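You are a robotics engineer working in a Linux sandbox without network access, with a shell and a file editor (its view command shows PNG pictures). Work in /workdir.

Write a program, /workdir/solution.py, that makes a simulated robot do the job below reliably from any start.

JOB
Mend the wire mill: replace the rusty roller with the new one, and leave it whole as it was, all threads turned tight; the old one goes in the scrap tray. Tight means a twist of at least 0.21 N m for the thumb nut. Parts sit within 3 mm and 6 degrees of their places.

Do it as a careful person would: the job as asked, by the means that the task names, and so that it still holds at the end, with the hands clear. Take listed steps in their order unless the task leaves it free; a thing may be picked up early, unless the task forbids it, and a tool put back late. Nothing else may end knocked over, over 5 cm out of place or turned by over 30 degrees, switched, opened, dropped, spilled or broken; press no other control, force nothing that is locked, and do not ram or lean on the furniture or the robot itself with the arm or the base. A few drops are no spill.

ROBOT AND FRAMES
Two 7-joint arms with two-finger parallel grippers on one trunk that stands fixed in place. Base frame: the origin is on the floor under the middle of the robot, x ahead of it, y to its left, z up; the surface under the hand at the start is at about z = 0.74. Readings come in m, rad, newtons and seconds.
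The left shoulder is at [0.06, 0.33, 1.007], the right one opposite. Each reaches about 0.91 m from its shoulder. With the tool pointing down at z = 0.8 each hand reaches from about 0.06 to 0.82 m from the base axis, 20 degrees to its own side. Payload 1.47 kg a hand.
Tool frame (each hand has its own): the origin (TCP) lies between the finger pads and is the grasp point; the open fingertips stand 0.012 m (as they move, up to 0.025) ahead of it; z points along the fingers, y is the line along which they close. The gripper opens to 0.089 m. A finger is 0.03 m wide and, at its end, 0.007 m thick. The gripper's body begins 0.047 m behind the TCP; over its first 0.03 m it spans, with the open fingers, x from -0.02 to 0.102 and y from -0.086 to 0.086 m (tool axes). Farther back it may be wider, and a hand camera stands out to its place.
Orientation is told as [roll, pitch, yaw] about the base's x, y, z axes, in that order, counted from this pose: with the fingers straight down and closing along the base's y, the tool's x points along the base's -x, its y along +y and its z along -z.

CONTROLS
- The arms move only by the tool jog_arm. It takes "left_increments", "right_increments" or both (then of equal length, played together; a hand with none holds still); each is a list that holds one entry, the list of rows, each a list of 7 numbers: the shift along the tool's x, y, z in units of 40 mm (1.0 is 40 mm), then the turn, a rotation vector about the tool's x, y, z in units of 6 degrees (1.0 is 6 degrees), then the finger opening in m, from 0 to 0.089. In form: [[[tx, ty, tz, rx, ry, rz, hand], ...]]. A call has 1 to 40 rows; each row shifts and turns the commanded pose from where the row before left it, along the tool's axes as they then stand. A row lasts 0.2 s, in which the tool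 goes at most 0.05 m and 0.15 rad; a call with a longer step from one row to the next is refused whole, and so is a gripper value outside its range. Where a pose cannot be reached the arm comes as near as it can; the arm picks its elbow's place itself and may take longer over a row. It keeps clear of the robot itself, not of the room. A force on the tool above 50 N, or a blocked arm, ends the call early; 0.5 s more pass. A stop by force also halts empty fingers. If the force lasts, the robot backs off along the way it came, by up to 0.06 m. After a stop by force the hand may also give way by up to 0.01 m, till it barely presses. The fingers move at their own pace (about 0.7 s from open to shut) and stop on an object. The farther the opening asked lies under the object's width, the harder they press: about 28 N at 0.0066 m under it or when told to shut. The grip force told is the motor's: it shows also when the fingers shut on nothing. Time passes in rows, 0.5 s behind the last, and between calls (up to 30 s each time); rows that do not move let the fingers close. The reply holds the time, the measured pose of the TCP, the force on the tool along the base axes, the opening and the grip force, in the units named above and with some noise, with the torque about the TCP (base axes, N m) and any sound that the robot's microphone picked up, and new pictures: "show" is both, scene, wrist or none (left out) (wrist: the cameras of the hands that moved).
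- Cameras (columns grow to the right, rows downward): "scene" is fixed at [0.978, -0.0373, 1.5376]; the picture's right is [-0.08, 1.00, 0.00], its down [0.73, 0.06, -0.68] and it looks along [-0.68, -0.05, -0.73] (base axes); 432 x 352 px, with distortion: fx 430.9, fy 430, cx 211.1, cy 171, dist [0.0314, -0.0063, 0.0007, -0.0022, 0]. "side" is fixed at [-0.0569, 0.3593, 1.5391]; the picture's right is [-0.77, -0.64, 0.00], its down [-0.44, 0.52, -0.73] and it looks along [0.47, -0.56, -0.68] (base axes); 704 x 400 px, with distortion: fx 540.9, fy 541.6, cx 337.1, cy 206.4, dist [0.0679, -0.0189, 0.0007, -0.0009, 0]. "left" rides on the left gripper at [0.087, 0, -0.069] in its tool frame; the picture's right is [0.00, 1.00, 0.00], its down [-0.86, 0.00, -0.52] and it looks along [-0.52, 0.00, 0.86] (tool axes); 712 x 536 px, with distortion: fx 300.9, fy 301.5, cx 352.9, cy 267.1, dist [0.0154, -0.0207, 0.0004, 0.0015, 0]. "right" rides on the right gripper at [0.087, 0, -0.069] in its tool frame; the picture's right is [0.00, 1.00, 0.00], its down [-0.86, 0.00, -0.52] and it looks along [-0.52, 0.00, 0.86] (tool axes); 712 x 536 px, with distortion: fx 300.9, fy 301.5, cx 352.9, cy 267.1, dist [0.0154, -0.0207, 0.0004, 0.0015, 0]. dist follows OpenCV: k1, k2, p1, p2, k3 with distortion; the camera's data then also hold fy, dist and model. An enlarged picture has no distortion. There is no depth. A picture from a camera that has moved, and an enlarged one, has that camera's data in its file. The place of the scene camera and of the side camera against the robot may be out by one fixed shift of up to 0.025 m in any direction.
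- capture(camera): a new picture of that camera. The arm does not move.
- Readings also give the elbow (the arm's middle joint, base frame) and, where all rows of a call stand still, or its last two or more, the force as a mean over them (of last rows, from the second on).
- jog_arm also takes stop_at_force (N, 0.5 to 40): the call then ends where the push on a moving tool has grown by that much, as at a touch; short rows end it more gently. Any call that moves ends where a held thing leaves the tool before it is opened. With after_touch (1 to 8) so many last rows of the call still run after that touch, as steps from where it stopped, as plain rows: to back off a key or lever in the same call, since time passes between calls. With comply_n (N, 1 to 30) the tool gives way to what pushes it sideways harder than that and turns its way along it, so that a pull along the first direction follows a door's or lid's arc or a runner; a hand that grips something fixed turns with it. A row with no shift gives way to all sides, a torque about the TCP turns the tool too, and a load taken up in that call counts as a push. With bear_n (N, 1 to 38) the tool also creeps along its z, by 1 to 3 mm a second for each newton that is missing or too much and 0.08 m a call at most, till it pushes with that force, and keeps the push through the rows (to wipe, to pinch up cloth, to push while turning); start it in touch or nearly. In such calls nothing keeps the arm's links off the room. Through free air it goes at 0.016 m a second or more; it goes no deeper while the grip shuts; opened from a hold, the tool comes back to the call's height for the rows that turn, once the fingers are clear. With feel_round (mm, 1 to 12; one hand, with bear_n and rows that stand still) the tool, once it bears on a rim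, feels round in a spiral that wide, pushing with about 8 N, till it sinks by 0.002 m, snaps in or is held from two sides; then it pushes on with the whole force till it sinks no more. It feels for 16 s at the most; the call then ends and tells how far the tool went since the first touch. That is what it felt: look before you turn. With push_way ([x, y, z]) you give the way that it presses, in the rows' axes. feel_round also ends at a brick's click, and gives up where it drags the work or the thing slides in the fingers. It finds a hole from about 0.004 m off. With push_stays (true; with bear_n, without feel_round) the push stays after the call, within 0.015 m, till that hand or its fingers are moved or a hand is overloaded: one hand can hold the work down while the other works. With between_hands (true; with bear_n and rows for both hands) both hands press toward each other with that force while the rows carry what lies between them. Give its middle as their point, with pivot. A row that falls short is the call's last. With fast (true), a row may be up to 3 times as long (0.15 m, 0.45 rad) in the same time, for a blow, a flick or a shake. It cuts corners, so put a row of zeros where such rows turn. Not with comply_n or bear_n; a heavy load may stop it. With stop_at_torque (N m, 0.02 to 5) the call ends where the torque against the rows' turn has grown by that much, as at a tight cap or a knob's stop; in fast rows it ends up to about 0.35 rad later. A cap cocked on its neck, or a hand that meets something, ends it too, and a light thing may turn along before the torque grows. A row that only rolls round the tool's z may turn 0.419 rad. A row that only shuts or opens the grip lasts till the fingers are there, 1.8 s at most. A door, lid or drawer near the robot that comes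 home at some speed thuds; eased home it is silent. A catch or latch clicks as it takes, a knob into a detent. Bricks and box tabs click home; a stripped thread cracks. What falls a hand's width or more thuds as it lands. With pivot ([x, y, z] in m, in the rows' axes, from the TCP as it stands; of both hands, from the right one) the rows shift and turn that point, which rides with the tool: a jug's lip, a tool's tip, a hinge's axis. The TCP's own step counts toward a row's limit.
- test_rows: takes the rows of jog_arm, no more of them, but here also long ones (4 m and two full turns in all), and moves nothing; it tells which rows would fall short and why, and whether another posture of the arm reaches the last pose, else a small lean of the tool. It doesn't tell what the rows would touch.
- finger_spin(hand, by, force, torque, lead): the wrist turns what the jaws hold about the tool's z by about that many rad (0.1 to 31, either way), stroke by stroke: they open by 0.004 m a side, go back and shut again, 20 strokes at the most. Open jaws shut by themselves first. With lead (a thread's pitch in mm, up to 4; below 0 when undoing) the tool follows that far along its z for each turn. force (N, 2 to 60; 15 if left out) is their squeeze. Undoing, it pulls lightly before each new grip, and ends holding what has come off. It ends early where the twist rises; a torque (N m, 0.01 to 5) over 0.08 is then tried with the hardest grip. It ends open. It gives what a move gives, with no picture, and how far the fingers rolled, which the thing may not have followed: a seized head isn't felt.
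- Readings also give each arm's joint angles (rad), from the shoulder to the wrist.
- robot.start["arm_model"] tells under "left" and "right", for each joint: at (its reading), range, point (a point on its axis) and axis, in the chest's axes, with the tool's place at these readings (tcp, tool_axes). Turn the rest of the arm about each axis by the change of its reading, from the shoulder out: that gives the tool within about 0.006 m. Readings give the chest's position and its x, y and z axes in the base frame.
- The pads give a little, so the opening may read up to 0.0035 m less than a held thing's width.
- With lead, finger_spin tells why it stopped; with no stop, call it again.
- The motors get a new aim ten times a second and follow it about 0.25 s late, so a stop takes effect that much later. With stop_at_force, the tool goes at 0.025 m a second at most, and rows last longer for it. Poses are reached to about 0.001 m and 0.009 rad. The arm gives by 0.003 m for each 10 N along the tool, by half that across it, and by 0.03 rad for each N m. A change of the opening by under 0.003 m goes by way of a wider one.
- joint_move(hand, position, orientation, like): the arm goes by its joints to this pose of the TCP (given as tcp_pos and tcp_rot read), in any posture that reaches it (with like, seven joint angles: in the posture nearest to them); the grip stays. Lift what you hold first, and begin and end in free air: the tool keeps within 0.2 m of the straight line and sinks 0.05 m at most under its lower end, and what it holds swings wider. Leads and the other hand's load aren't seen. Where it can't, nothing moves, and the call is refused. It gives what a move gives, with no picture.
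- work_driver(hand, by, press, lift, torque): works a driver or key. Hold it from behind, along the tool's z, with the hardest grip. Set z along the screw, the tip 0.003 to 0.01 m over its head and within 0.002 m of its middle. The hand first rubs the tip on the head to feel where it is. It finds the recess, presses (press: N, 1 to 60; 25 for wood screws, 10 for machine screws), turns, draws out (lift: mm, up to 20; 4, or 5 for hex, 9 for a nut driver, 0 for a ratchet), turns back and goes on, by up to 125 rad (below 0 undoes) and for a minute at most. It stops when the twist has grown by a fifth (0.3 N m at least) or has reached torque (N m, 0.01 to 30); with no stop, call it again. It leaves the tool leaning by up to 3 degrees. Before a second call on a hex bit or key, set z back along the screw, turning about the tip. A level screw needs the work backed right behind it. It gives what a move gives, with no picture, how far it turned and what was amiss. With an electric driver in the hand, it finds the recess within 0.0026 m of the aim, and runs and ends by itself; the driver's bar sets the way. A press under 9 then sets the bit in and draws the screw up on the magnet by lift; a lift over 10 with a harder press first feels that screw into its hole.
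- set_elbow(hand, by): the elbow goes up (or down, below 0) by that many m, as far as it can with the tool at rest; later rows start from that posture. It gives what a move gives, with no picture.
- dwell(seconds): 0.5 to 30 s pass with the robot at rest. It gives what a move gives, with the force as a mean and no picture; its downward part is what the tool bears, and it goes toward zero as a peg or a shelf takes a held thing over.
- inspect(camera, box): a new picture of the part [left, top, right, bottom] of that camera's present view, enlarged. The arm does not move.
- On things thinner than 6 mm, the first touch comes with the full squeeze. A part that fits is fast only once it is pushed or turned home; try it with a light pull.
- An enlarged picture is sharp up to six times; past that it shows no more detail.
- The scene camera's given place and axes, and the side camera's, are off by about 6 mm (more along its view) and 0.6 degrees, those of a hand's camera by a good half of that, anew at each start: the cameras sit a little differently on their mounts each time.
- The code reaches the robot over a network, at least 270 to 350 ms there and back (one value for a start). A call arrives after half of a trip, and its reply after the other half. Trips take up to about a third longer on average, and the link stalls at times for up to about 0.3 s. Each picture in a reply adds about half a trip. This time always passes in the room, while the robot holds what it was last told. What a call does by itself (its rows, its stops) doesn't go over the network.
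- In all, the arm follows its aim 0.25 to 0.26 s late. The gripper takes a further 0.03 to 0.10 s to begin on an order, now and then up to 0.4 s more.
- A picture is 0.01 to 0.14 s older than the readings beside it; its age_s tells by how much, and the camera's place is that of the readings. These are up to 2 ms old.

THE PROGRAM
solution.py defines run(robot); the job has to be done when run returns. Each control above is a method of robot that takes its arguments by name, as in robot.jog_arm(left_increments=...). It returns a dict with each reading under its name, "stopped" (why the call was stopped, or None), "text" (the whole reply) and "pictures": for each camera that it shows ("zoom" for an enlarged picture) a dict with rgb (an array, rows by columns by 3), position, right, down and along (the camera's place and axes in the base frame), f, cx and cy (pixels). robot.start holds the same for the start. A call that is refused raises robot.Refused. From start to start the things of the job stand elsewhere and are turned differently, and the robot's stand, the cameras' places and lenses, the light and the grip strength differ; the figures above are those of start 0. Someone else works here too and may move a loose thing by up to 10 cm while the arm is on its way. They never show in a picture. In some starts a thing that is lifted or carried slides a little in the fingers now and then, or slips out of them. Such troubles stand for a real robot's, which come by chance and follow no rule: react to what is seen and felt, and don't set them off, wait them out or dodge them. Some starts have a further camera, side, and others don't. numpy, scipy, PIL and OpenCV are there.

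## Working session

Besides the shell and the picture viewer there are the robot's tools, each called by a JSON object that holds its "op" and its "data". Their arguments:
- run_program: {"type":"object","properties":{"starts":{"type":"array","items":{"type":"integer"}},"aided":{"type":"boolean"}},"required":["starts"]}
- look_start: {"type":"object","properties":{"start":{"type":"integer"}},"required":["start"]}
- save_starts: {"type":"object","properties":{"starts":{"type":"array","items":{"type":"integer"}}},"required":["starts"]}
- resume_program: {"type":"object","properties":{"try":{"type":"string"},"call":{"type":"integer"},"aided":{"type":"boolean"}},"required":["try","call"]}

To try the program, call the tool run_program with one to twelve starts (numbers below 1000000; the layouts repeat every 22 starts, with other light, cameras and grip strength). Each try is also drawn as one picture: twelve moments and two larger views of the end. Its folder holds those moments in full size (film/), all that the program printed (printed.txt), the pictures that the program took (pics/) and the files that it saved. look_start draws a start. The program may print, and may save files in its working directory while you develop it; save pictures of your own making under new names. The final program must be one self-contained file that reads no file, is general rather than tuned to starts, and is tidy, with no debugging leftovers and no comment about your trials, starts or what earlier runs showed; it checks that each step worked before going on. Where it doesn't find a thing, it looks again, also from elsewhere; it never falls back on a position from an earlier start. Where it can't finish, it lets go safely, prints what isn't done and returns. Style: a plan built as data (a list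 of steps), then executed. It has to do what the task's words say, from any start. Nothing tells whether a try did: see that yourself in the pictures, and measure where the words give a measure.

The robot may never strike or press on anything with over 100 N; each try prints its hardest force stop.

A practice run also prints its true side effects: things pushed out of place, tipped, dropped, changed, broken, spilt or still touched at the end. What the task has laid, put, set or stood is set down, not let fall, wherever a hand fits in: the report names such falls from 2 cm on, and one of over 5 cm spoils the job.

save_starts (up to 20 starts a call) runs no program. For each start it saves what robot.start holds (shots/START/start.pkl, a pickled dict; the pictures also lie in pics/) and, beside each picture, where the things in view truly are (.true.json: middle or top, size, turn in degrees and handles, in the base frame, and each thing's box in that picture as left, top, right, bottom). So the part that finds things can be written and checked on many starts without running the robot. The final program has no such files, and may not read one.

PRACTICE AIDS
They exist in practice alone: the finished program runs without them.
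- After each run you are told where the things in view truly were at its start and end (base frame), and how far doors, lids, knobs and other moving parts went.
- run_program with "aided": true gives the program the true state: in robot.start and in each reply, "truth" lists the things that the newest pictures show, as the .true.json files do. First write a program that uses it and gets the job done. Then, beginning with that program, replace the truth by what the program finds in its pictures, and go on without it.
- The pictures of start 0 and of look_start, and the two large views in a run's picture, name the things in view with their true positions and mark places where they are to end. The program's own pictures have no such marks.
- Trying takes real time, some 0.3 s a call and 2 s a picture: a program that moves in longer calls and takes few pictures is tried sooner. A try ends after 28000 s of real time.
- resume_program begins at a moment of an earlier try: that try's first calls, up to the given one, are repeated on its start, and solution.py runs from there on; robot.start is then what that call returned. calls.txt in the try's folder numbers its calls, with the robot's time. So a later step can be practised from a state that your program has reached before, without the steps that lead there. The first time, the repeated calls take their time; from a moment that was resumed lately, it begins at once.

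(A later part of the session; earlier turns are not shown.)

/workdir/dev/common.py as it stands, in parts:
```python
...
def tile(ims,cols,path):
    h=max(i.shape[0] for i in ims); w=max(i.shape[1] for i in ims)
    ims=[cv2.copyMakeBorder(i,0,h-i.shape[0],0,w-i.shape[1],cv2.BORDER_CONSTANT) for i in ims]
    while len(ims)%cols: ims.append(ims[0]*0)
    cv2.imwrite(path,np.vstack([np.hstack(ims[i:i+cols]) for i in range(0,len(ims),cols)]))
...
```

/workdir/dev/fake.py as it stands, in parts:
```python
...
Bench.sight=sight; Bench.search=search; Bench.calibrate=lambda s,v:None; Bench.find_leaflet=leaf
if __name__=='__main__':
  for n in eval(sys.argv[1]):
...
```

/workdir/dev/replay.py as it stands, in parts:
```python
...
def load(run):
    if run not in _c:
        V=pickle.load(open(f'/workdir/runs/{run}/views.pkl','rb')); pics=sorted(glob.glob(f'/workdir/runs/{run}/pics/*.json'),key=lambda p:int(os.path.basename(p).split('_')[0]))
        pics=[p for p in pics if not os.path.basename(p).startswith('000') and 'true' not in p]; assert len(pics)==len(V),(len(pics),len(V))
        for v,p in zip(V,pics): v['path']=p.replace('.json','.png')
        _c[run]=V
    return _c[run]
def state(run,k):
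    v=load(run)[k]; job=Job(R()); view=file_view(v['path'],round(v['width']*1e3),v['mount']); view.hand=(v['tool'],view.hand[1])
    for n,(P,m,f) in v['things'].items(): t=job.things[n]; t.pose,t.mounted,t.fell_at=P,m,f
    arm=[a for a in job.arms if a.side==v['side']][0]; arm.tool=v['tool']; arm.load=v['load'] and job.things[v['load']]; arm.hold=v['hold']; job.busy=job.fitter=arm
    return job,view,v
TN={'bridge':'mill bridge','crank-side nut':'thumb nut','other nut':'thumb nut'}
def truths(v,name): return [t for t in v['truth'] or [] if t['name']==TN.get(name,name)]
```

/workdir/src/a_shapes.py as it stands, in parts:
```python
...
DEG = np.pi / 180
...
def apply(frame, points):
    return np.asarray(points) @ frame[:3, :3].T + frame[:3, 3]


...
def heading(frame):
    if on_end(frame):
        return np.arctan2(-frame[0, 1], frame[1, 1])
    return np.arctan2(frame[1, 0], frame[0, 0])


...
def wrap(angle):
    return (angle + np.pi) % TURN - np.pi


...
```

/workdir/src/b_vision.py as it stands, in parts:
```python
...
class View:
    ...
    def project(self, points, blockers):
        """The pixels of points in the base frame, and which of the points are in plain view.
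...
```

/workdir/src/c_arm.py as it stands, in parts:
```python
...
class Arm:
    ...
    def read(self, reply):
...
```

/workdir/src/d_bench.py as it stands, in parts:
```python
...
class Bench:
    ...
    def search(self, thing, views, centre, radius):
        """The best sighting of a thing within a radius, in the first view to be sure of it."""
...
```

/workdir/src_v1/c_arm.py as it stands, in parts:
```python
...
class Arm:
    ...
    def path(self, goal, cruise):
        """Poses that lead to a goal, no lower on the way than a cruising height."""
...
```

{"op": "run_program", "data": {"starts": [1,2,4,5,6,7,8,10,12,13,14,17], "aided": true}}

```text
start 1: the program ran to its end; ended at 632 s after 263 calls; force stops 0; side effects: none; picture: runs/022_start1/film.png
truly, at the start (base frame, m): new roller middle [0.525, 0.26, 0.755], turned -5.0 degrees; grooved roller middle [0.632, 0.103, 0.846], turned -45.0 degrees; mill bridge middle [0.629, 0.106, 0.869], turned -45.0 degrees; thumb nut middle [0.573, 0.162, 0.885], turned -45.0 degrees; thumb nut middle [0.685, 0.05, 0.885], turned -45.0 degrees; rusty roller middle [0.632, 0.103, 0.815], turned -45.0 degrees; scrap top [0.693, -0.148, 0.744], turned -45.0 degrees
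truly, at the end (base frame, m): new roller middle [0.632, 0.104, 0.815], turned -45.0 degrees; grooved roller middle [0.632, 0.103, 0.846], turned -45.0 degrees; mill bridge middle [0.501, 0.072, 0.756], turned -48.0 degrees; thumb nut middle [0.643, 0.255, 0.748], turned 101.0 degrees; thumb nut middle [0.748, 0.147, 0.748], turned 53.0 degrees; rusty roller middle [0.696, -0.151, 0.759], turned -45.0 degrees; scrap top [0.693, -0.148, 0.744], turned -45.0 degrees
Could not put in the new roller: the new roller slipped out of the left hand.
Could not put back the bridge: the fingers met something on their way to the bridge.
Could not put back the bridge: the bridge slipped out of the left hand.
Could not put back the bridge: no hand can get at the bridge.
Could not put back the bridge: no hand can get at the bridge.
Could not put back the bridge: no hand can get at the bridge.
Could not put back the bridge: no hand can get at the bridge.
Could not put back the bridge: no hand can get at the bridge.
Could not put back the bridge: no hand can get at the bridge.
Not done: put back the bridge; screw on the crank-side nut; screw on the other nut; tighten the other nut; tighten the crank-side nut.
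sim time 631.6 calls 263 cpu 110

start 2: the program ran to its end; ended at 192 s after 58 calls; force stops 0; side effects: none; picture: runs/022_start2/film.png
truly, at the start (base frame, m): new roller middle [0.503, -0.147, 0.755], turned 40.0 degrees; grooved roller middle [0.52, -0.325, 0.846], turned -90.0 degrees; mill bridge middle [0.52, -0.32, 0.869], turned -90.0 degrees; thumb nut middle [0.52, -0.241, 0.885], turned -90.0 degrees; thumb nut middle [0.52, -0.399, 0.885], turned -90.0 degrees; rusty roller middle [0.52, -0.325, 0.815], turned -90.0 degrees; scrap top [0.385, -0.545, 0.744], turned -90.0 degrees; scrap tray middle [0.385, -0.545, 0.752], turned -90.0 degrees
truly, at the end (base frame, m): new roller middle [0.503, -0.147, 0.755], turned 40.0 degrees; grooved roller middle [0.52, -0.324, 0.846], turned -90.0 degrees; mill bridge middle [0.52, -0.32, 0.869], turned -90.0 degrees; thumb nut middle [0.52, -0.241, 0.885], turned -90.0 degrees; thumb nut middle [0.59, -0.47, 0.748], turned 96.0 degrees; rusty roller middle [0.52, -0.324, 0.815], turned -90.0 degrees; scrap top [0.385, -0.545, 0.744], turned -90.0 degrees; scrap tray middle [0.385, -0.545, 0.752], turned -90.0 degrees
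Could not unscrew the crank-side nut: the crank-side nut slipped out of the right hand.
Could not unscrew the crank-side nut: no hand can get at the crank-side nut.
Could not unscrew the crank-side nut: no hand can get at the crank-side nut.
Could not unscrew the crank-side nut: no hand can get at the crank-side nut.
Could not unscrew the crank-side nut: no hand can get at the crank-side nut.
Could not unscrew the crank-side nut: no hand can get at the crank-side nut.
Could not unscrew the crank-side nut: no hand can get at the crank-side nut.
Could not unscrew the crank-side nut: no hand can get at the crank-side nut.
Not done: unscrew the crank-side nut; unscrew the other nut; lift off the bridge; take out the grooved roller; lay the rusty roller in the scrap tray; put in the new roller; put back the grooved roller; put back the bridge; screw on the crank-side nut; screw on the other nut; tighten the other nut; tighten the crank-side nut.
sim time 191.5 calls 58 cpu 52

start 4: the program ran to its end; ended at 355 s after 121 calls; force stops 0; side effects: none; picture: runs/022_start4/film.png
truly, at the start (base frame, m): new roller middle [0.398, 0.191, 0.755], turned -128.0 degrees; grooved roller middle [0.52, 0.075, 0.846], turned -90.0 degrees; mill bridge middle [0.52, 0.08, 0.869], turned -90.0 degrees; thumb nut middle [0.52, 0.159, 0.885], turned -90.0 degrees; thumb nut middle [0.52, 0.001, 0.885], turned -90.0 degrees; rusty roller middle [0.52, 0.075, 0.815], turned -90.0 degrees; scrap top [0.385, -0.145, 0.744], turned -90.0 degrees; scrap tray middle [0.385, -0.145, 0.752], turned -90.0 degrees
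truly, at the end (base frame, m): new roller middle [0.398, 0.191, 0.755], turned -128.0 degrees; grooved roller middle [0.52, 0.075, 0.846], turned -90.0 degrees; mill bridge middle [0.52, 0.08, 0.869], turned -90.0 degrees; thumb nut middle [0.656, 0.216, 0.748], turned -39.0 degrees; thumb nut middle [0.603, 0.235, 0.748], turned 22.0 degrees; rusty roller middle [0.52, 0.075, 0.815], turned -90.0 degrees; scrap top [0.385, -0.145, 0.744], turned -90.0 degrees
Could not unscrew the crank-side nut: the crank-side nut slipped out of the left hand.
Could not unscrew the other nut: the other nut slipped out of the left hand.
Could not unscrew the other nut: no hand can get at the other nut.
Could not unscrew the other nut: no hand can get at the other nut.
Could not unscrew the other nut: no hand can get at the other nut.
Could not unscrew the other nut: no hand can get at the other nut.
Could not unscrew the other nut: no hand can get at the other nut.
Could not unscrew the other nut: no hand can get at the other nut.
Could not unscrew the other nut: no hand can get at the other nut.
Not done: unscrew the other nut; lift off the bridge; take out the grooved roller; lay the rusty roller in the scrap tray; put in the new roller; put back the grooved roller; put back the bridge; screw on the crank-side nut; screw on the other nut; tighten the other nut; tighten the crank-side nut.
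sim time 355.1 calls 121 cpu 65

start 5: the program ran to its end; ended at 2121 s after 533 calls; force stops 0; side effects: none; picture: runs/022_start5/film.png
truly, at the start (base frame, m): new roller middle [0.307, 0.202, 0.755], turned 69.0 degrees; grooved roller middle [0.632, 0.103, 0.846], turned -45.0 degrees; mill bridge middle [0.629, 0.106, 0.869], turned -45.0 degrees; thumb nut middle [0.573, 0.162, 0.885], turned -45.0 degrees; thumb nut middle [0.685, 0.05, 0.885], turned -45.0 degrees; rusty roller middle [0.632, 0.103, 0.815], turned -45.0 degrees; scrap top [0.693, -0.148, 0.744], turned -45.0 degrees
truly, at the end (base frame, m): new roller middle [0.633, 0.103, 0.815], turned -45.0 degrees; grooved roller middle [0.631, 0.102, 0.861], turned -45.0 degrees; mill bridge middle [0.644, 0.296, 0.748], turned -45.0 degrees; thumb nut middle [0.57, 0.266, 0.748], turned 85.0 degrees; thumb nut middle [0.75, 0.149, 0.748], turned 59.0 degrees; rusty roller middle [0.698, -0.151, 0.759], turned -45.0 degrees; scrap top [0.693, -0.148, 0.744], turned -45.0 degrees
Could not lay the rusty roller in the scrap tray: the rusty roller slipped out of the left hand.
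Could not lay the rusty roller in the scrap tray: the rusty roller is not to be seen.
Could not lay the rusty roller in the scrap tray: the rusty roller is not to be seen.
Could not put back the grooved roller: the grooved roller slipped out of the left hand.
Could not put back the grooved roller: there is no free spot for the grooved roller.
Could not put back the grooved roller: there is no free spot for the grooved roller.
Could not put back the grooved roller: there is no free spot for the grooved roller.
Could not put back the grooved roller: there is no free spot for the grooved roller.
Could not put back the grooved roller: there is no free spot for the grooved roller.
Could not put back the grooved roller: there is no free spot for the grooved roller.
Could not put back the grooved roller: there is no free spot for the grooved roller.
Could not put down what is in the hand: there is no free spot for the grooved roller.
Not done: put back the grooved roller; put back the bridge; screw on the crank-side nut; screw on the other nut; tighten the other nut; tighten the crank-side nut.
sim time 2120.7 calls 533 cpu 807

start 6: the program ran to its end; ended at 186 s after 56 calls; force stops 0; side effects: none; picture: runs/022_start6/film.png
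truly, at the start (base frame, m): new roller middle [0.54, 0.078, 0.755], turned -89.0 degrees; grooved roller middle [0.668, 0.138, 0.846], turned -45.0 degrees; mill bridge middle [0.665, 0.141, 0.869], turned -45.0 degrees; thumb nut middle [0.609, 0.197, 0.885], turned -45.0 degrees; thumb nut middle [0.721, 0.086, 0.885], turned -45.0 degrees; rusty roller middle [0.668, 0.138, 0.815], turned -45.0 degrees; scrap top [0.728, -0.113, 0.744], turned -45.0 degrees
truly, at the end (base frame, m): new roller middle [0.54, 0.078, 0.755], turned -89.0 degrees; grooved roller middle [0.668, 0.138, 0.846], turned -45.0 degrees; mill bridge middle [0.665, 0.141, 0.869], turned -45.0 degrees; thumb nut middle [0.609, 0.197, 0.885], turned -45.0 degrees; thumb nut middle [0.713, 0.18, 0.756], turned 151.0 degrees; rusty roller middle [0.668, 0.138, 0.815], turned -45.0 degrees; scrap top [0.728, -0.113, 0.744], turned -45.0 degrees
Could not unscrew the crank-side nut: the crank-side nut slipped out of the left hand.
Could not unscrew the crank-side nut: no hand can get at the crank-side nut.
Could not unscrew the crank-side nut: no hand can get at the crank-side nut.
Could not unscrew the crank-side nut: no hand can get at the crank-side nut.
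Could not unscrew the crank-side nut: no hand can get at the crank-side nut.
Could not unscrew the crank-side nut: no hand can get at the crank-side nut.
Could not unscrew the crank-side nut: no hand can get at the crank-side nut.
Could not unscrew the crank-side nut: no hand can get at the crank-side nut.
Not done: unscrew the crank-side nut; unscrew the other nut; lift off the bridge; take out the grooved roller; lay the rusty roller in the scrap tray; put in the new roller; put back the grooved roller; put back the bridge; screw on the crank-side nut; screw on the other nut; tighten the other nut; tighten the crank-side nut.
sim time 185.9 calls 56 cpu 39

start 7: the program ran to its end; ended at 3377 s after 646 calls; force stops 0; side effects: none; picture: runs/022_start7/film.png
truly, at the start (base frame, m): new roller middle [0.453, 0.266, 0.755], turned -20.0 degrees; grooved roller middle [0.668, 0.138, 0.846], turned -45.0 degrees; mill bridge middle [0.665, 0.142, 0.869], turned -45.0 degrees; thumb nut middle [0.609, 0.197, 0.885], turned -45.0 degrees; thumb nut middle [0.721, 0.086, 0.885], turned -45.0 degrees; rusty roller middle [0.668, 0.138, 0.815], turned -45.0 degrees; scrap top [0.561, 0.103, 0.744], turned 133.0 degrees; scrap tray middle [0.561, 0.103, 0.752], turned 133.0 degrees
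truly, at the end (base frame, m): new roller middle [0.669, 0.138, 0.815], turned -45.0 degrees; grooved roller middle [0.648, 0.112, 0.812], turned 110.0 degrees; mill bridge middle [0.392, 0.133, 0.748], turned -48.0 degrees; thumb nut middle [0.487, 0.334, 0.748], turned 82.0 degrees; thumb nut middle [0.658, -0.048, 0.748], turned 76.0 degrees; rusty roller middle [0.565, 0.1, 0.759], turned -47.0 degrees; scrap top [0.56, 0.102, 0.744], turned 132.0 degrees
Could not lift off the bridge: the bridge slipped out of the left hand.
Could not lift off the bridge: the fingers met something on their way to the bridge.
Could not put back the grooved roller: the fingers met something on their way to the grooved roller.
Could not put back the grooved roller: the grooved roller slipped out of the left hand.
Could not put back the grooved roller: the grooved roller is not to be seen.
Could not put back the grooved roller: the grooved roller is not to be seen.
Could not put back the grooved roller: the grooved roller is not to be seen.
Could not put back the grooved roller: the grooved roller is not to be seen.
Could not put back the grooved roller: the grooved roller is not to be seen.
Could not put back the grooved roller: the grooved roller is not to be seen.
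Could not put down what is in the hand: the grooved roller is not to be seen.
Not done: put back the grooved roller; put back the bridge; screw on the crank-side nut; screw on the other nut; tighten the other nut; tighten the crank-side nut.
sim time 3376.5 calls 646 cpu 1348

start 8: the program ran to its end; ended at 211 s after 58 calls; force stops 0; side effects: none; picture: runs/022_start8/film.png
truly, at the start (base frame, m): new roller middle [0.632, 0.194, 0.755], turned 67.0 degrees; grooved roller middle [0.52, 0.075, 0.846], turned -90.0 degrees; mill bridge middle [0.52, 0.08, 0.869], turned -90.0 degrees; thumb nut middle [0.52, 0.159, 0.885], turned -90.0 degrees; thumb nut middle [0.52, 0.001, 0.885], turned -90.0 degrees; rusty roller middle [0.52, 0.075, 0.815], turned -90.0 degrees; scrap top [0.385, -0.145, 0.744], turned -90.0 degrees; scrap tray middle [0.385, -0.145, 0.752], turned -90.0 degrees
truly, at the end (base frame, m): new roller middle [0.632, 0.194, 0.755], turned 67.0 degrees; grooved roller middle [0.52, 0.075, 0.846], turned -90.0 degrees; mill bridge middle [0.52, 0.08, 0.869], turned -90.0 degrees; thumb nut middle [0.52, 0.159, 0.885], turned -90.0 degrees; thumb nut middle [0.566, 0.216, 0.748], turned -40.0 degrees; rusty roller middle [0.52, 0.075, 0.815], turned -90.0 degrees; scrap top [0.385, -0.145, 0.744], turned -90.0 degrees
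Could not unscrew the crank-side nut: the crank-side nut slipped out of the left hand.
Could not unscrew the crank-side nut: no hand can get at the crank-side nut.
Could not unscrew the crank-side nut: no hand can get at the crank-side nut.
Could not unscrew the crank-side nut: no hand can get at the crank-side nut.
Could not unscrew the crank-side nut: no hand can get at the crank-side nut.
Could not unscrew the crank-side nut: no hand can get at the crank-side nut.
Could not unscrew the crank-side nut: no hand can get at the crank-side nut.
Could not unscrew the crank-side nut: no hand can get at the crank-side nut.
Not done: unscrew the crank-side nut; unscrew the other nut; lift off the bridge; take out the grooved roller; lay the rusty roller in the scrap tray; put in the new roller; put back the grooved roller; put back the bridge; screw on the crank-side nut; screw on the other nut; tighten the other nut; tighten the crank-side nut.
sim time 210.4 calls 58 cpu 61

start 10: the program ran to its end; ended at 7289 s after 1085 calls; force stops 0; side effects: wm rusty was dropped, not set down; picture: runs/022_start10/film.png
truly, at the start (base frame, m): new roller middle [0.565, 0.212, 0.755], turned -134.0 degrees; grooved roller middle [0.47, 0.025, 0.846], turned -90.0 degrees; mill bridge middle [0.47, 0.03, 0.869], turned -90.0 degrees; thumb nut middle [0.47, 0.109, 0.885], turned -90.0 degrees; thumb nut middle [0.47, -0.049, 0.885], turned -90.0 degrees; rusty roller middle [0.47, 0.025, 0.815], turned -90.0 degrees; scrap top [0.335, -0.195, 0.744], turned -90.0 degrees; scrap tray middle [0.335, -0.195, 0.752], turned -90.0 degrees
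truly, at the end (base frame, m): new roller middle [0.565, 0.212, 0.755], turned -134.0 degrees; grooved roller middle [0.584, -0.031, 0.755], turned -90.0 degrees; mill bridge middle [0.342, 0.035, 0.748], turned -119.0 degrees; thumb nut middle [0.542, 0.29, 0.748], turned 116.0 degrees; thumb nut middle [0.54, -0.131, 0.748], turned 12.0 degrees; rusty roller middle [0.4, -0.097, 0.755], turned -56.0 degrees; scrap top [0.331, -0.197, 0.744], turned -88.0 degrees; scrap tray middle [0.331, -0.197, 0.752], turned -88.0 degrees
Could not lay the rusty roller in the scrap tray: the rusty roller slipped out of the left hand.
Could not lay the rusty roller in the scrap tray: the rusty roller is not to be seen.
Could not lay the rusty roller in the scrap tray: the rusty roller is not to be seen.
Could not lay the rusty roller in the scrap tray: the rusty roller is not to be seen.
Could not lay the rusty roller in the scrap tray: the rusty roller is not to be seen.
Could not lay the rusty roller in the scrap tray: the rusty roller is not to be seen.
Could not lay the rusty roller in the scrap tray: the rusty roller is not to be seen.
Could not lay the rusty roller in the scrap tray: the rusty roller is not to be seen.
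Not done: lay the rusty roller in the scrap tray; put in the new roller; put back the grooved roller; put back the bridge; screw on the crank-side nut; screw on the other nut; tighten the other nut; tighten the crank-side nut.
sim time 7288.7 calls 1085 cpu 3607

start 12: the program ran to its end; ended at 866 s after 401 calls; force stops 0; side effects: none; picture: runs/022_start12/film.png
truly, at the start (base frame, m): new roller middle [0.36, 0.176, 0.755], turned 54.0 degrees; grooved roller middle [0.47, 0.025, 0.846], turned -90.0 degrees; mill bridge middle [0.47, 0.03, 0.869], turned -90.0 degrees; thumb nut middle [0.47, 0.109, 0.885], turned -90.0 degrees; thumb nut middle [0.47, -0.049, 0.885], turned -90.0 degrees; rusty roller middle [0.47, 0.025, 0.815], turned -90.0 degrees; scrap top [0.335, -0.195, 0.744], turned -90.0 degrees; scrap tray middle [0.335, -0.195, 0.752], turned -90.0 degrees; wire mill leaflet middle [0.734, 0.131, 0.873], turned -107.0 degrees
truly, at the end (base frame, m): new roller middle [0.47, 0.025, 0.815], turned -90.0 degrees; grooved roller middle [0.47, 0.026, 0.846], turned -90.0 degrees; mill bridge middle [0.471, 0.031, 0.869], turned -90.0 degrees; thumb nut middle [0.583, 0.262, 0.748], turned 147.0 degrees; thumb nut middle [0.505, -0.09, 0.748], turned -111.0 degrees; rusty roller middle [0.336, -0.199, 0.759], turned -90.0 degrees; scrap top [0.335, -0.195, 0.744], turned -90.0 degrees; scrap tray middle [0.335, -0.195, 0.752], turned -90.0 degrees
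Could not unscrew the other nut: the other nut slipped out of the left hand.
Could not lift off the bridge: the bridge slipped out of the left hand.
Could not put in the new roller: the new roller slipped out of the left hand.
Could not screw on the crank-side nut: the crank-side nut slipped out of the left hand.
Could not screw on the crank-side nut: no hand can get at the crank-side nut.
Could not screw on the crank-side nut: no hand can get at the crank-side nut.
Could not screw on the crank-side nut: no hand can get at the crank-side nut.
Could not screw on the crank-side nut: no hand can get at the crank-side nut.
Could not screw on the crank-side nut: no hand can get at the crank-side nut.
Could not screw on the crank-side nut: no hand can get at the crank-side nut.
Could not screw on the crank-side nut: no hand can get at the crank-side nut.
Not done: screw on the crank-side nut; screw on the other nut; tighten the other nut; tighten the crank-side nut.
sim time 865.6 calls 401 cpu 151

start 13: the program ran to its end; ended at 890 s after 332 calls; force stops 0; side effects: none; picture: runs/022_start13/film.png
truly, at the start (base frame, m): new roller middle [0.55, 0.203, 0.755], turned -68.0 degrees; grooved roller middle [0.62, -0.025, 0.846], turned -90.0 degrees; mill bridge middle [0.62, -0.02, 0.869], turned -90.0 degrees; thumb nut middle [0.62, 0.059, 0.885], turned -90.0 degrees; thumb nut middle [0.62, -0.099, 0.885], turned -90.0 degrees; rusty roller middle [0.62, -0.025, 0.815], turned -90.0 degrees; scrap top [0.485, -0.245, 0.744], turned -90.0 degrees; scrap tray middle [0.485, -0.245, 0.752], turned -90.0 degrees
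truly, at the end (base frame, m): new roller middle [0.55, 0.203, 0.755], turned -68.0 degrees; grooved roller middle [0.483, -0.042, 0.755], turned 56.0 degrees; mill bridge middle [0.66, -0.225, 0.748], turned -150.0 degrees; thumb nut middle [0.509, 0.076, 0.748], turned -7.0 degrees; thumb nut middle [0.735, -0.091, 0.748], turned -28.0 degrees; rusty roller middle [0.511, -0.204, 0.771], turned -93.0 degrees; scrap top [0.485, -0.245, 0.744], turned -90.0 degrees; scrap tray middle [0.485, -0.245, 0.752], turned -90.0 degrees
Could not unscrew the crank-side nut: the crank-side nut slipped out of the right hand.
Could not take out the grooved roller: the grooved roller slipped out of the right hand.
Could not lay the rusty roller in the scrap tray: the rusty roller slipped out of the right hand.
Could not lay the rusty roller in the scrap tray: there is no free spot for the rusty roller.
Could not lay the rusty roller in the scrap tray: there is no free spot for the rusty roller.
Could not lay the rusty roller in the scrap tray: there is no free spot for the rusty roller.
Could not lay the rusty roller in the scrap tray: there is no free spot for the rusty roller.
Could not lay the rusty roller in the scrap tray: there is no free spot for the rusty roller.
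Could not lay the rusty roller in the scrap tray: there is no free spot for the rusty roller.
Could not lay the rusty roller in the scrap tray: there is no free spot for the rusty roller.
Could not put down what is in the hand: there is no free spot for the rusty roller.
Not done: lay the rusty roller in the scrap tray; put in the new roller; put back the grooved roller; put back the bridge; screw on the crank-side nut; screw on the other nut; tighten the other nut; tighten the crank-side nut.
sim time 890.2 calls 332 cpu 244

start 14: the program ran to its end; ended at 938 s after 265 calls; force stops 0; side effects: none; picture: runs/022_start14/film.png
truly, at the start (base frame, m): new roller middle [0.432, 0.216, 0.755], turned 180.0 degrees; grooved roller middle [0.668, 0.138, 0.846], turned -45.0 degrees; mill bridge middle [0.665, 0.141, 0.869], turned -45.0 degrees; thumb nut middle [0.609, 0.197, 0.885], turned -45.0 degrees; thumb nut middle [0.721, 0.086, 0.885], turned -45.0 degrees; rusty roller middle [0.668, 0.138, 0.815], turned -45.0 degrees; scrap top [0.728, -0.113, 0.744], turned -45.0 degrees
truly, at the end (base frame, m): new roller middle [0.432, 0.216, 0.755], turned 180.0 degrees; grooved roller middle [0.532, 0.01, 0.755], turned -49.0 degrees; mill bridge middle [0.56, 0.086, 0.748], turned -46.0 degrees; thumb nut middle [0.532, 0.396, 0.748], turned 70.0 degrees; thumb nut middle [0.51, 0.31, 0.748], turned 98.0 degrees; rusty roller middle [0.666, 0.137, 0.861], turned -45.0 degrees; scrap top [0.728, -0.113, 0.744], turned -45.0 degrees
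Could not unscrew the other nut: the other nut slipped out of the left hand.
Could not take out the grooved roller: the grooved roller slipped out of the left hand.
Could not lay the rusty roller in the scrap tray: the rusty roller slipped out of the left hand.
Could not lay the rusty roller in the scrap tray: there is no free spot for the rusty roller.
Could not lay the rusty roller in the scrap tray: there is no free spot for the rusty roller.
Could not lay the rusty roller in the scrap tray: there is no free spot for the rusty roller.
Could not lay the rusty roller in the scrap tray: there is no free spot for the rusty roller.
Could not lay the rusty roller in the scrap tray: there is no free spot for the rusty roller.
Could not lay the rusty roller in the scrap tray: there is no free spot for the rusty roller.
Could not lay the rusty roller in the scrap tray: there is no free spot for the rusty roller.
Could not put down what is in the hand: there is no free spot for the rusty roller.
Not done: lay the rusty roller in the scrap tray; put in the new roller; put back the grooved roller; put back the bridge; screw on the crank-side nut; screw on the other nut; tighten the other nut; tighten the crank-side nut.
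sim time 937.7 calls 265 cpu 296

start 17: the program ran to its end; ended at 1002 s after 451 calls; force stops 1, the hardest at 50 N; side effects: none; picture: runs/022_start17/film.png
truly, at the start (base frame, m): new roller middle [0.534, 0.061, 0.755], turned 93.0 degrees; grooved roller middle [0.668, -0.074, 0.846], turned -45.0 degrees; mill bridge middle [0.665, -0.071, 0.869], turned -45.0 degrees; thumb nut middle [0.609, -0.015, 0.885], turned -45.0 degrees; thumb nut middle [0.721, -0.126, 0.885], turned -45.0 degrees; rusty roller middle [0.668, -0.074, 0.815], turned -45.0 degrees; scrap top [0.728, -0.325, 0.744], turned -45.0 degrees
truly, at the end (base frame, m): new roller middle [0.668, -0.074, 0.815], turned -45.0 degrees; grooved roller middle [0.668, -0.074, 0.845], turned -45.0 degrees; mill bridge middle [0.665, -0.071, 0.868], turned -45.0 degrees; thumb nut middle [0.609, -0.015, 0.885], turned 128.0 degrees; thumb nut middle [0.721, -0.126, 0.885], turned -60.0 degrees; rusty roller middle [0.733, -0.329, 0.759], turned -45.0 degrees; scrap top [0.728, -0.325, 0.744], turned -45.0 degrees
Could not lift off the bridge: the bridge slipped out of the right hand.
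Could not put back the bridge: the bridge slipped out of the right hand.
Could not screw on the crank-side nut: the crank-side nut slipped out of the right hand.
Could not screw on the other nut: the other nut slipped out of the right hand.
Could not screw on the other nut: the right arm was stopped: stopped in row 3 (right hand): the force on the tool passed its limit at 50 N (the readings are from after the stop); the commanded pose is now the measured one.
The other nut bears 0.34 N m.
The crank-side nut bears 0.33 N m.
The mill is mended.
sim time 1002.1 calls 451 cpu 102
```

```bash
cd /workdir && cat > dev/drops.py <<'E'
"""lists the falls of a batch: where they landed and what followed"""
exec(open('/workdir/dev/replay.py').read())
import re
def episodes(run):
    L=open(f'/workdir/runs/{run}/log.txt').read().split('\n'); V=load(run); out=[]
    for i,l in enumerate(L):
        m=re.search(r'TROUBLE .* the ((?:[\w-]+ )?\w+) slipped out',l)
        if m:
            name=m.group(1).replace('the ',''); name=name if name in V[0]['things'] else name.split()[-1]
            call=int(l.split('#')[1].split()[0]); ks=[k for k,v in enumerate(V) if v['call']>call]
            out.append((name,i,ks[0] if ks else None))
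    return L,V,out
def landed(V,k,name):
    others=[P for n,(P,m,f) in V[k]['things'].items() if n!=name and P is not None and TN.get(n,n)==TN.get(name,name)]
    for j in range(k,min(k+6,len(V))):
        for t in truths(V[j],name):
            if all(norm(P[:3,3]-t['centre'])>.015 for P in others): return j,t
    return k,None
if __name__=='__main__':
  ims=[]
  for run in sorted((os.path.basename(p) for p in glob.glob(f'/workdir/runs/{sys.argv[1]}_*')),key=lambda s:int(s.split('start')[1])):
    L,V,E=episodes(run)
    for name,i,k in E:
        if k is None: continue
        j,t=landed(V,k,name); M=V[k]['things']['mill'][0]
        s=next((l for l in L[i:] if ' search ' in l and '0.00 -' not in l),'').split('search')[-1]
        print(len(ims),run,k,name,t and (t['centre'],'mill-frame',(apply(inv(M),t['centre'])*1e3).round().tolist(),round(wrap(t['yaw']*DEG-heading(M))/DEG),t['tilt']),'|',s)
        job,view,v=state(run,j); c=view.project(np.array([t['centre'] if t else M[:3,3]]),[])[0][0]
        im=cv2.getRectSubPix(view.rgb[:,:,::-1].copy(),(150,150),tuple(map(float,c))); im=cv2.resize(im,None,fx=1.6,fy=1.6,interpolation=cv2.INTER_CUBIC)
        cv2.putText(im,f'{len(ims)} {run[4:]} {name}',(2,12),0,.42,(0,255,255),1); ims.append(im)
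  tile(ims,6,'/workdir/v/a.png')
E
python3 dev/drops.py 022
```

```text
0 022_start1 21 new roller ([0.524, 0.283, 0.755], 'mill-frame', [-198.0, 51.0, 15.0], 59, 0) |  new roller 0.78 (0.5189 0.2830 0.7552 y14 p-0 r0)
1 022_start1 30 bridge ([0.501, 0.072, 0.756], 'mill-frame', [-66.0, -115.0, 16.0], -3, 90) |  bridge 0.55 (0.4956 0.0614 0.7560 y132 p-0 r90)
2 022_start2 4 crank-side nut ([0.59, -0.47, 0.748], 'mill-frame', [150.0, 70.0, 8.0], -174, 0) |  crank-side nut 0.97 (0.5894 -0.4698 0.7510 y20 p-0 r-0)
3 022_start4 4 crank-side nut ([0.609, 0.142, 0.748], 'mill-frame', [-62.0, 90.0, 8.0], 110, 0) |  crank-side nut 1.10 (0.6081 0.1420 0.7510 y0 p-0 r0)
4 022_start4 10 other nut ([0.656, 0.216, 0.748], 'mill-frame', [-136.0, 137.0, 8.0], 51, 180) |  other nut 0.86 (0.6534 0.2153 0.7510 y25 p0 r-0)
5 022_start5 15 rusty roller ([0.624, 0.111, 0.863], 'mill-frame', [-8.0, -1.0, 123.0], 0, 59) |  rusty roller 0.58 (0.6220 0.1148 0.8619 y-46 p-3 r61)
6 022_start5 100 grooved roller ([0.631, 0.102, 0.861], 'mill-frame', [4.0, -3.0, 121.0], 0, 53) |  grooved roller 0.54 (0.6345 0.1070 0.8458 y-45 p-0 r-0)
7 022_start6 4 crank-side nut ([0.713, 0.18, 0.756], 'mill-frame', [7.0, 62.0, 16.0], -164, 142) |  crank-side nut 0.76 (0.7121 0.1807 0.7598 y-0 p0 r180)
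8 022_start7 9 bridge ([0.514, 0.124, 0.762], 'mill-frame', [-94.0, -120.0, 22.0], -3, 9) |  bridge 0.92 (0.5160 0.1283 0.7582 y130 p-2 r-16)
9 022_start7 29 grooved roller ([0.648, 0.112, 0.812], 'mill-frame', [10.0, -33.0, 72.0], 155, 115) |  grooved roller 0.04 (0.7177 0.0593 0.7690 y143 p-0 r79)
10 022_start8 4 crank-side nut ([0.566, 0.216, 0.748], 'mill-frame', [-137.0, 46.0, 8.0], 50, 180) |  crank-side nut 0.97 (0.5665 0.2150 0.7510 y1 p-0 r0)
11 022_start10 15 rusty roller ([0.4, -0.097, 0.755], 'mill-frame', [126.0, -70.0, 15.0], 34, 70) |  rusty roller 0.45 (0.3365 -0.1359 0.7556 y4 p0 r-80)
12 022_start12 6 other nut ([0.578, 0.262, 0.748], 'mill-frame', [-231.0, 108.0, 8.0], -83, 180) |  other nut 0.88 (0.5775 0.2613 0.7510 y20 p-0 r-0)
13 022_start12 16 bridge ([0.373, 0.007, 0.748], 'mill-frame', [24.0, -97.0, 8.0], -16, 0) |  bridge 0.94 (0.3725 0.0077 0.7500 y74 p0 r0)
14 022_start12 27 new roller ([0.412, 0.146, 0.755], 'mill-frame', [-115.0, -58.0, 15.0], 111, 180) |  new roller 0.82 (0.4076 0.1450 0.7553 y21 p0 r0)
15 022_start12 47 crank-side nut ([0.505, -0.09, 0.748], 'mill-frame', [121.0, 35.0, 8.0], -21, 180) |  crank-side nut 1.01 (0.5046 -0.0897 0.7510 y-0 p0 r0)
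16 022_start13 4 crank-side nut ([0.721, -0.093, 0.748], 'mill-frame', [72.0, 101.0, 8.0], 62, 0) |  crank-side nut 0.88 (0.7211 -0.0939 0.7510 y20 p-0 r-0)
17 022_start13 14 grooved roller ([0.385, -0.041, 0.755], 'mill-frame', [21.0, -235.0, 15.0], 9, 70) |  grooved roller 0.71 (0.3844 -0.0365 0.7546 y-81 p0 r74)
18 022_start13 46 rusty roller ([0.51, -0.203, 0.771], 'mill-frame', [183.0, -110.0, 31.0], -3, 39) |  rusty roller 0.75 (0.5102 -0.1981 0.7663 y-92 p8 r72)
19 022_start14 6 other nut ([0.582, 0.277, 0.748], 'mill-frame', [-154.0, 38.0, 8.0], 114, 0) |  other nut 1.03 (0.5810 0.2773 0.7510 y-0 p-0 r0)
20 022_start14 17 grooved roller ([0.471, -0.035, 0.755], 'mill-frame', [-12.0, -261.0, 15.0], -3, 0) |  grooved roller 0.56 (0.4671 -0.0316 0.7553 y-48 p0 r0)
21 022_start14 23 rusty roller ([0.665, 0.137, 0.861], 'mill-frame', [3.0, -2.0, 121.0], 0, 47) |  rusty roller 0.56 (0.6625 0.1399 0.8591 y-45 p-1 r-65)
22 022_start17 9 bridge ([0.445, -0.157, 0.748], 'mill-frame', [-95.0, -216.0, 8.0], -48, 0) |  bridge 1.09 (0.4447 -0.1584 0.7501 y87 p0 r0)
23 022_start17 26 bridge ([0.507, -0.074, 0.748], 'mill-frame', [-110.0, -113.0, 8.0], -6, 0) |  bridge 1.03 (0.5064 -0.0752 0.7500 y129 p-0 r-0)
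24 022_start17 32 crank-side nut ([0.54, -0.098, 0.748], 'mill-frame', [-69.0, -107.0, 8.0], -53, 0) |  crank-side nut 1.02 (0.5409 -0.0991 0.7510 y0 p-0 r0)
25 022_start17 37 other nut ([0.597, 0.089, 0.748], 'mill-frame', [-161.0, 66.0, 8.0], 63, 0) |  other nut 0.95 (0.5988 0.0897 0.7510 y0 p-0 r0)
```

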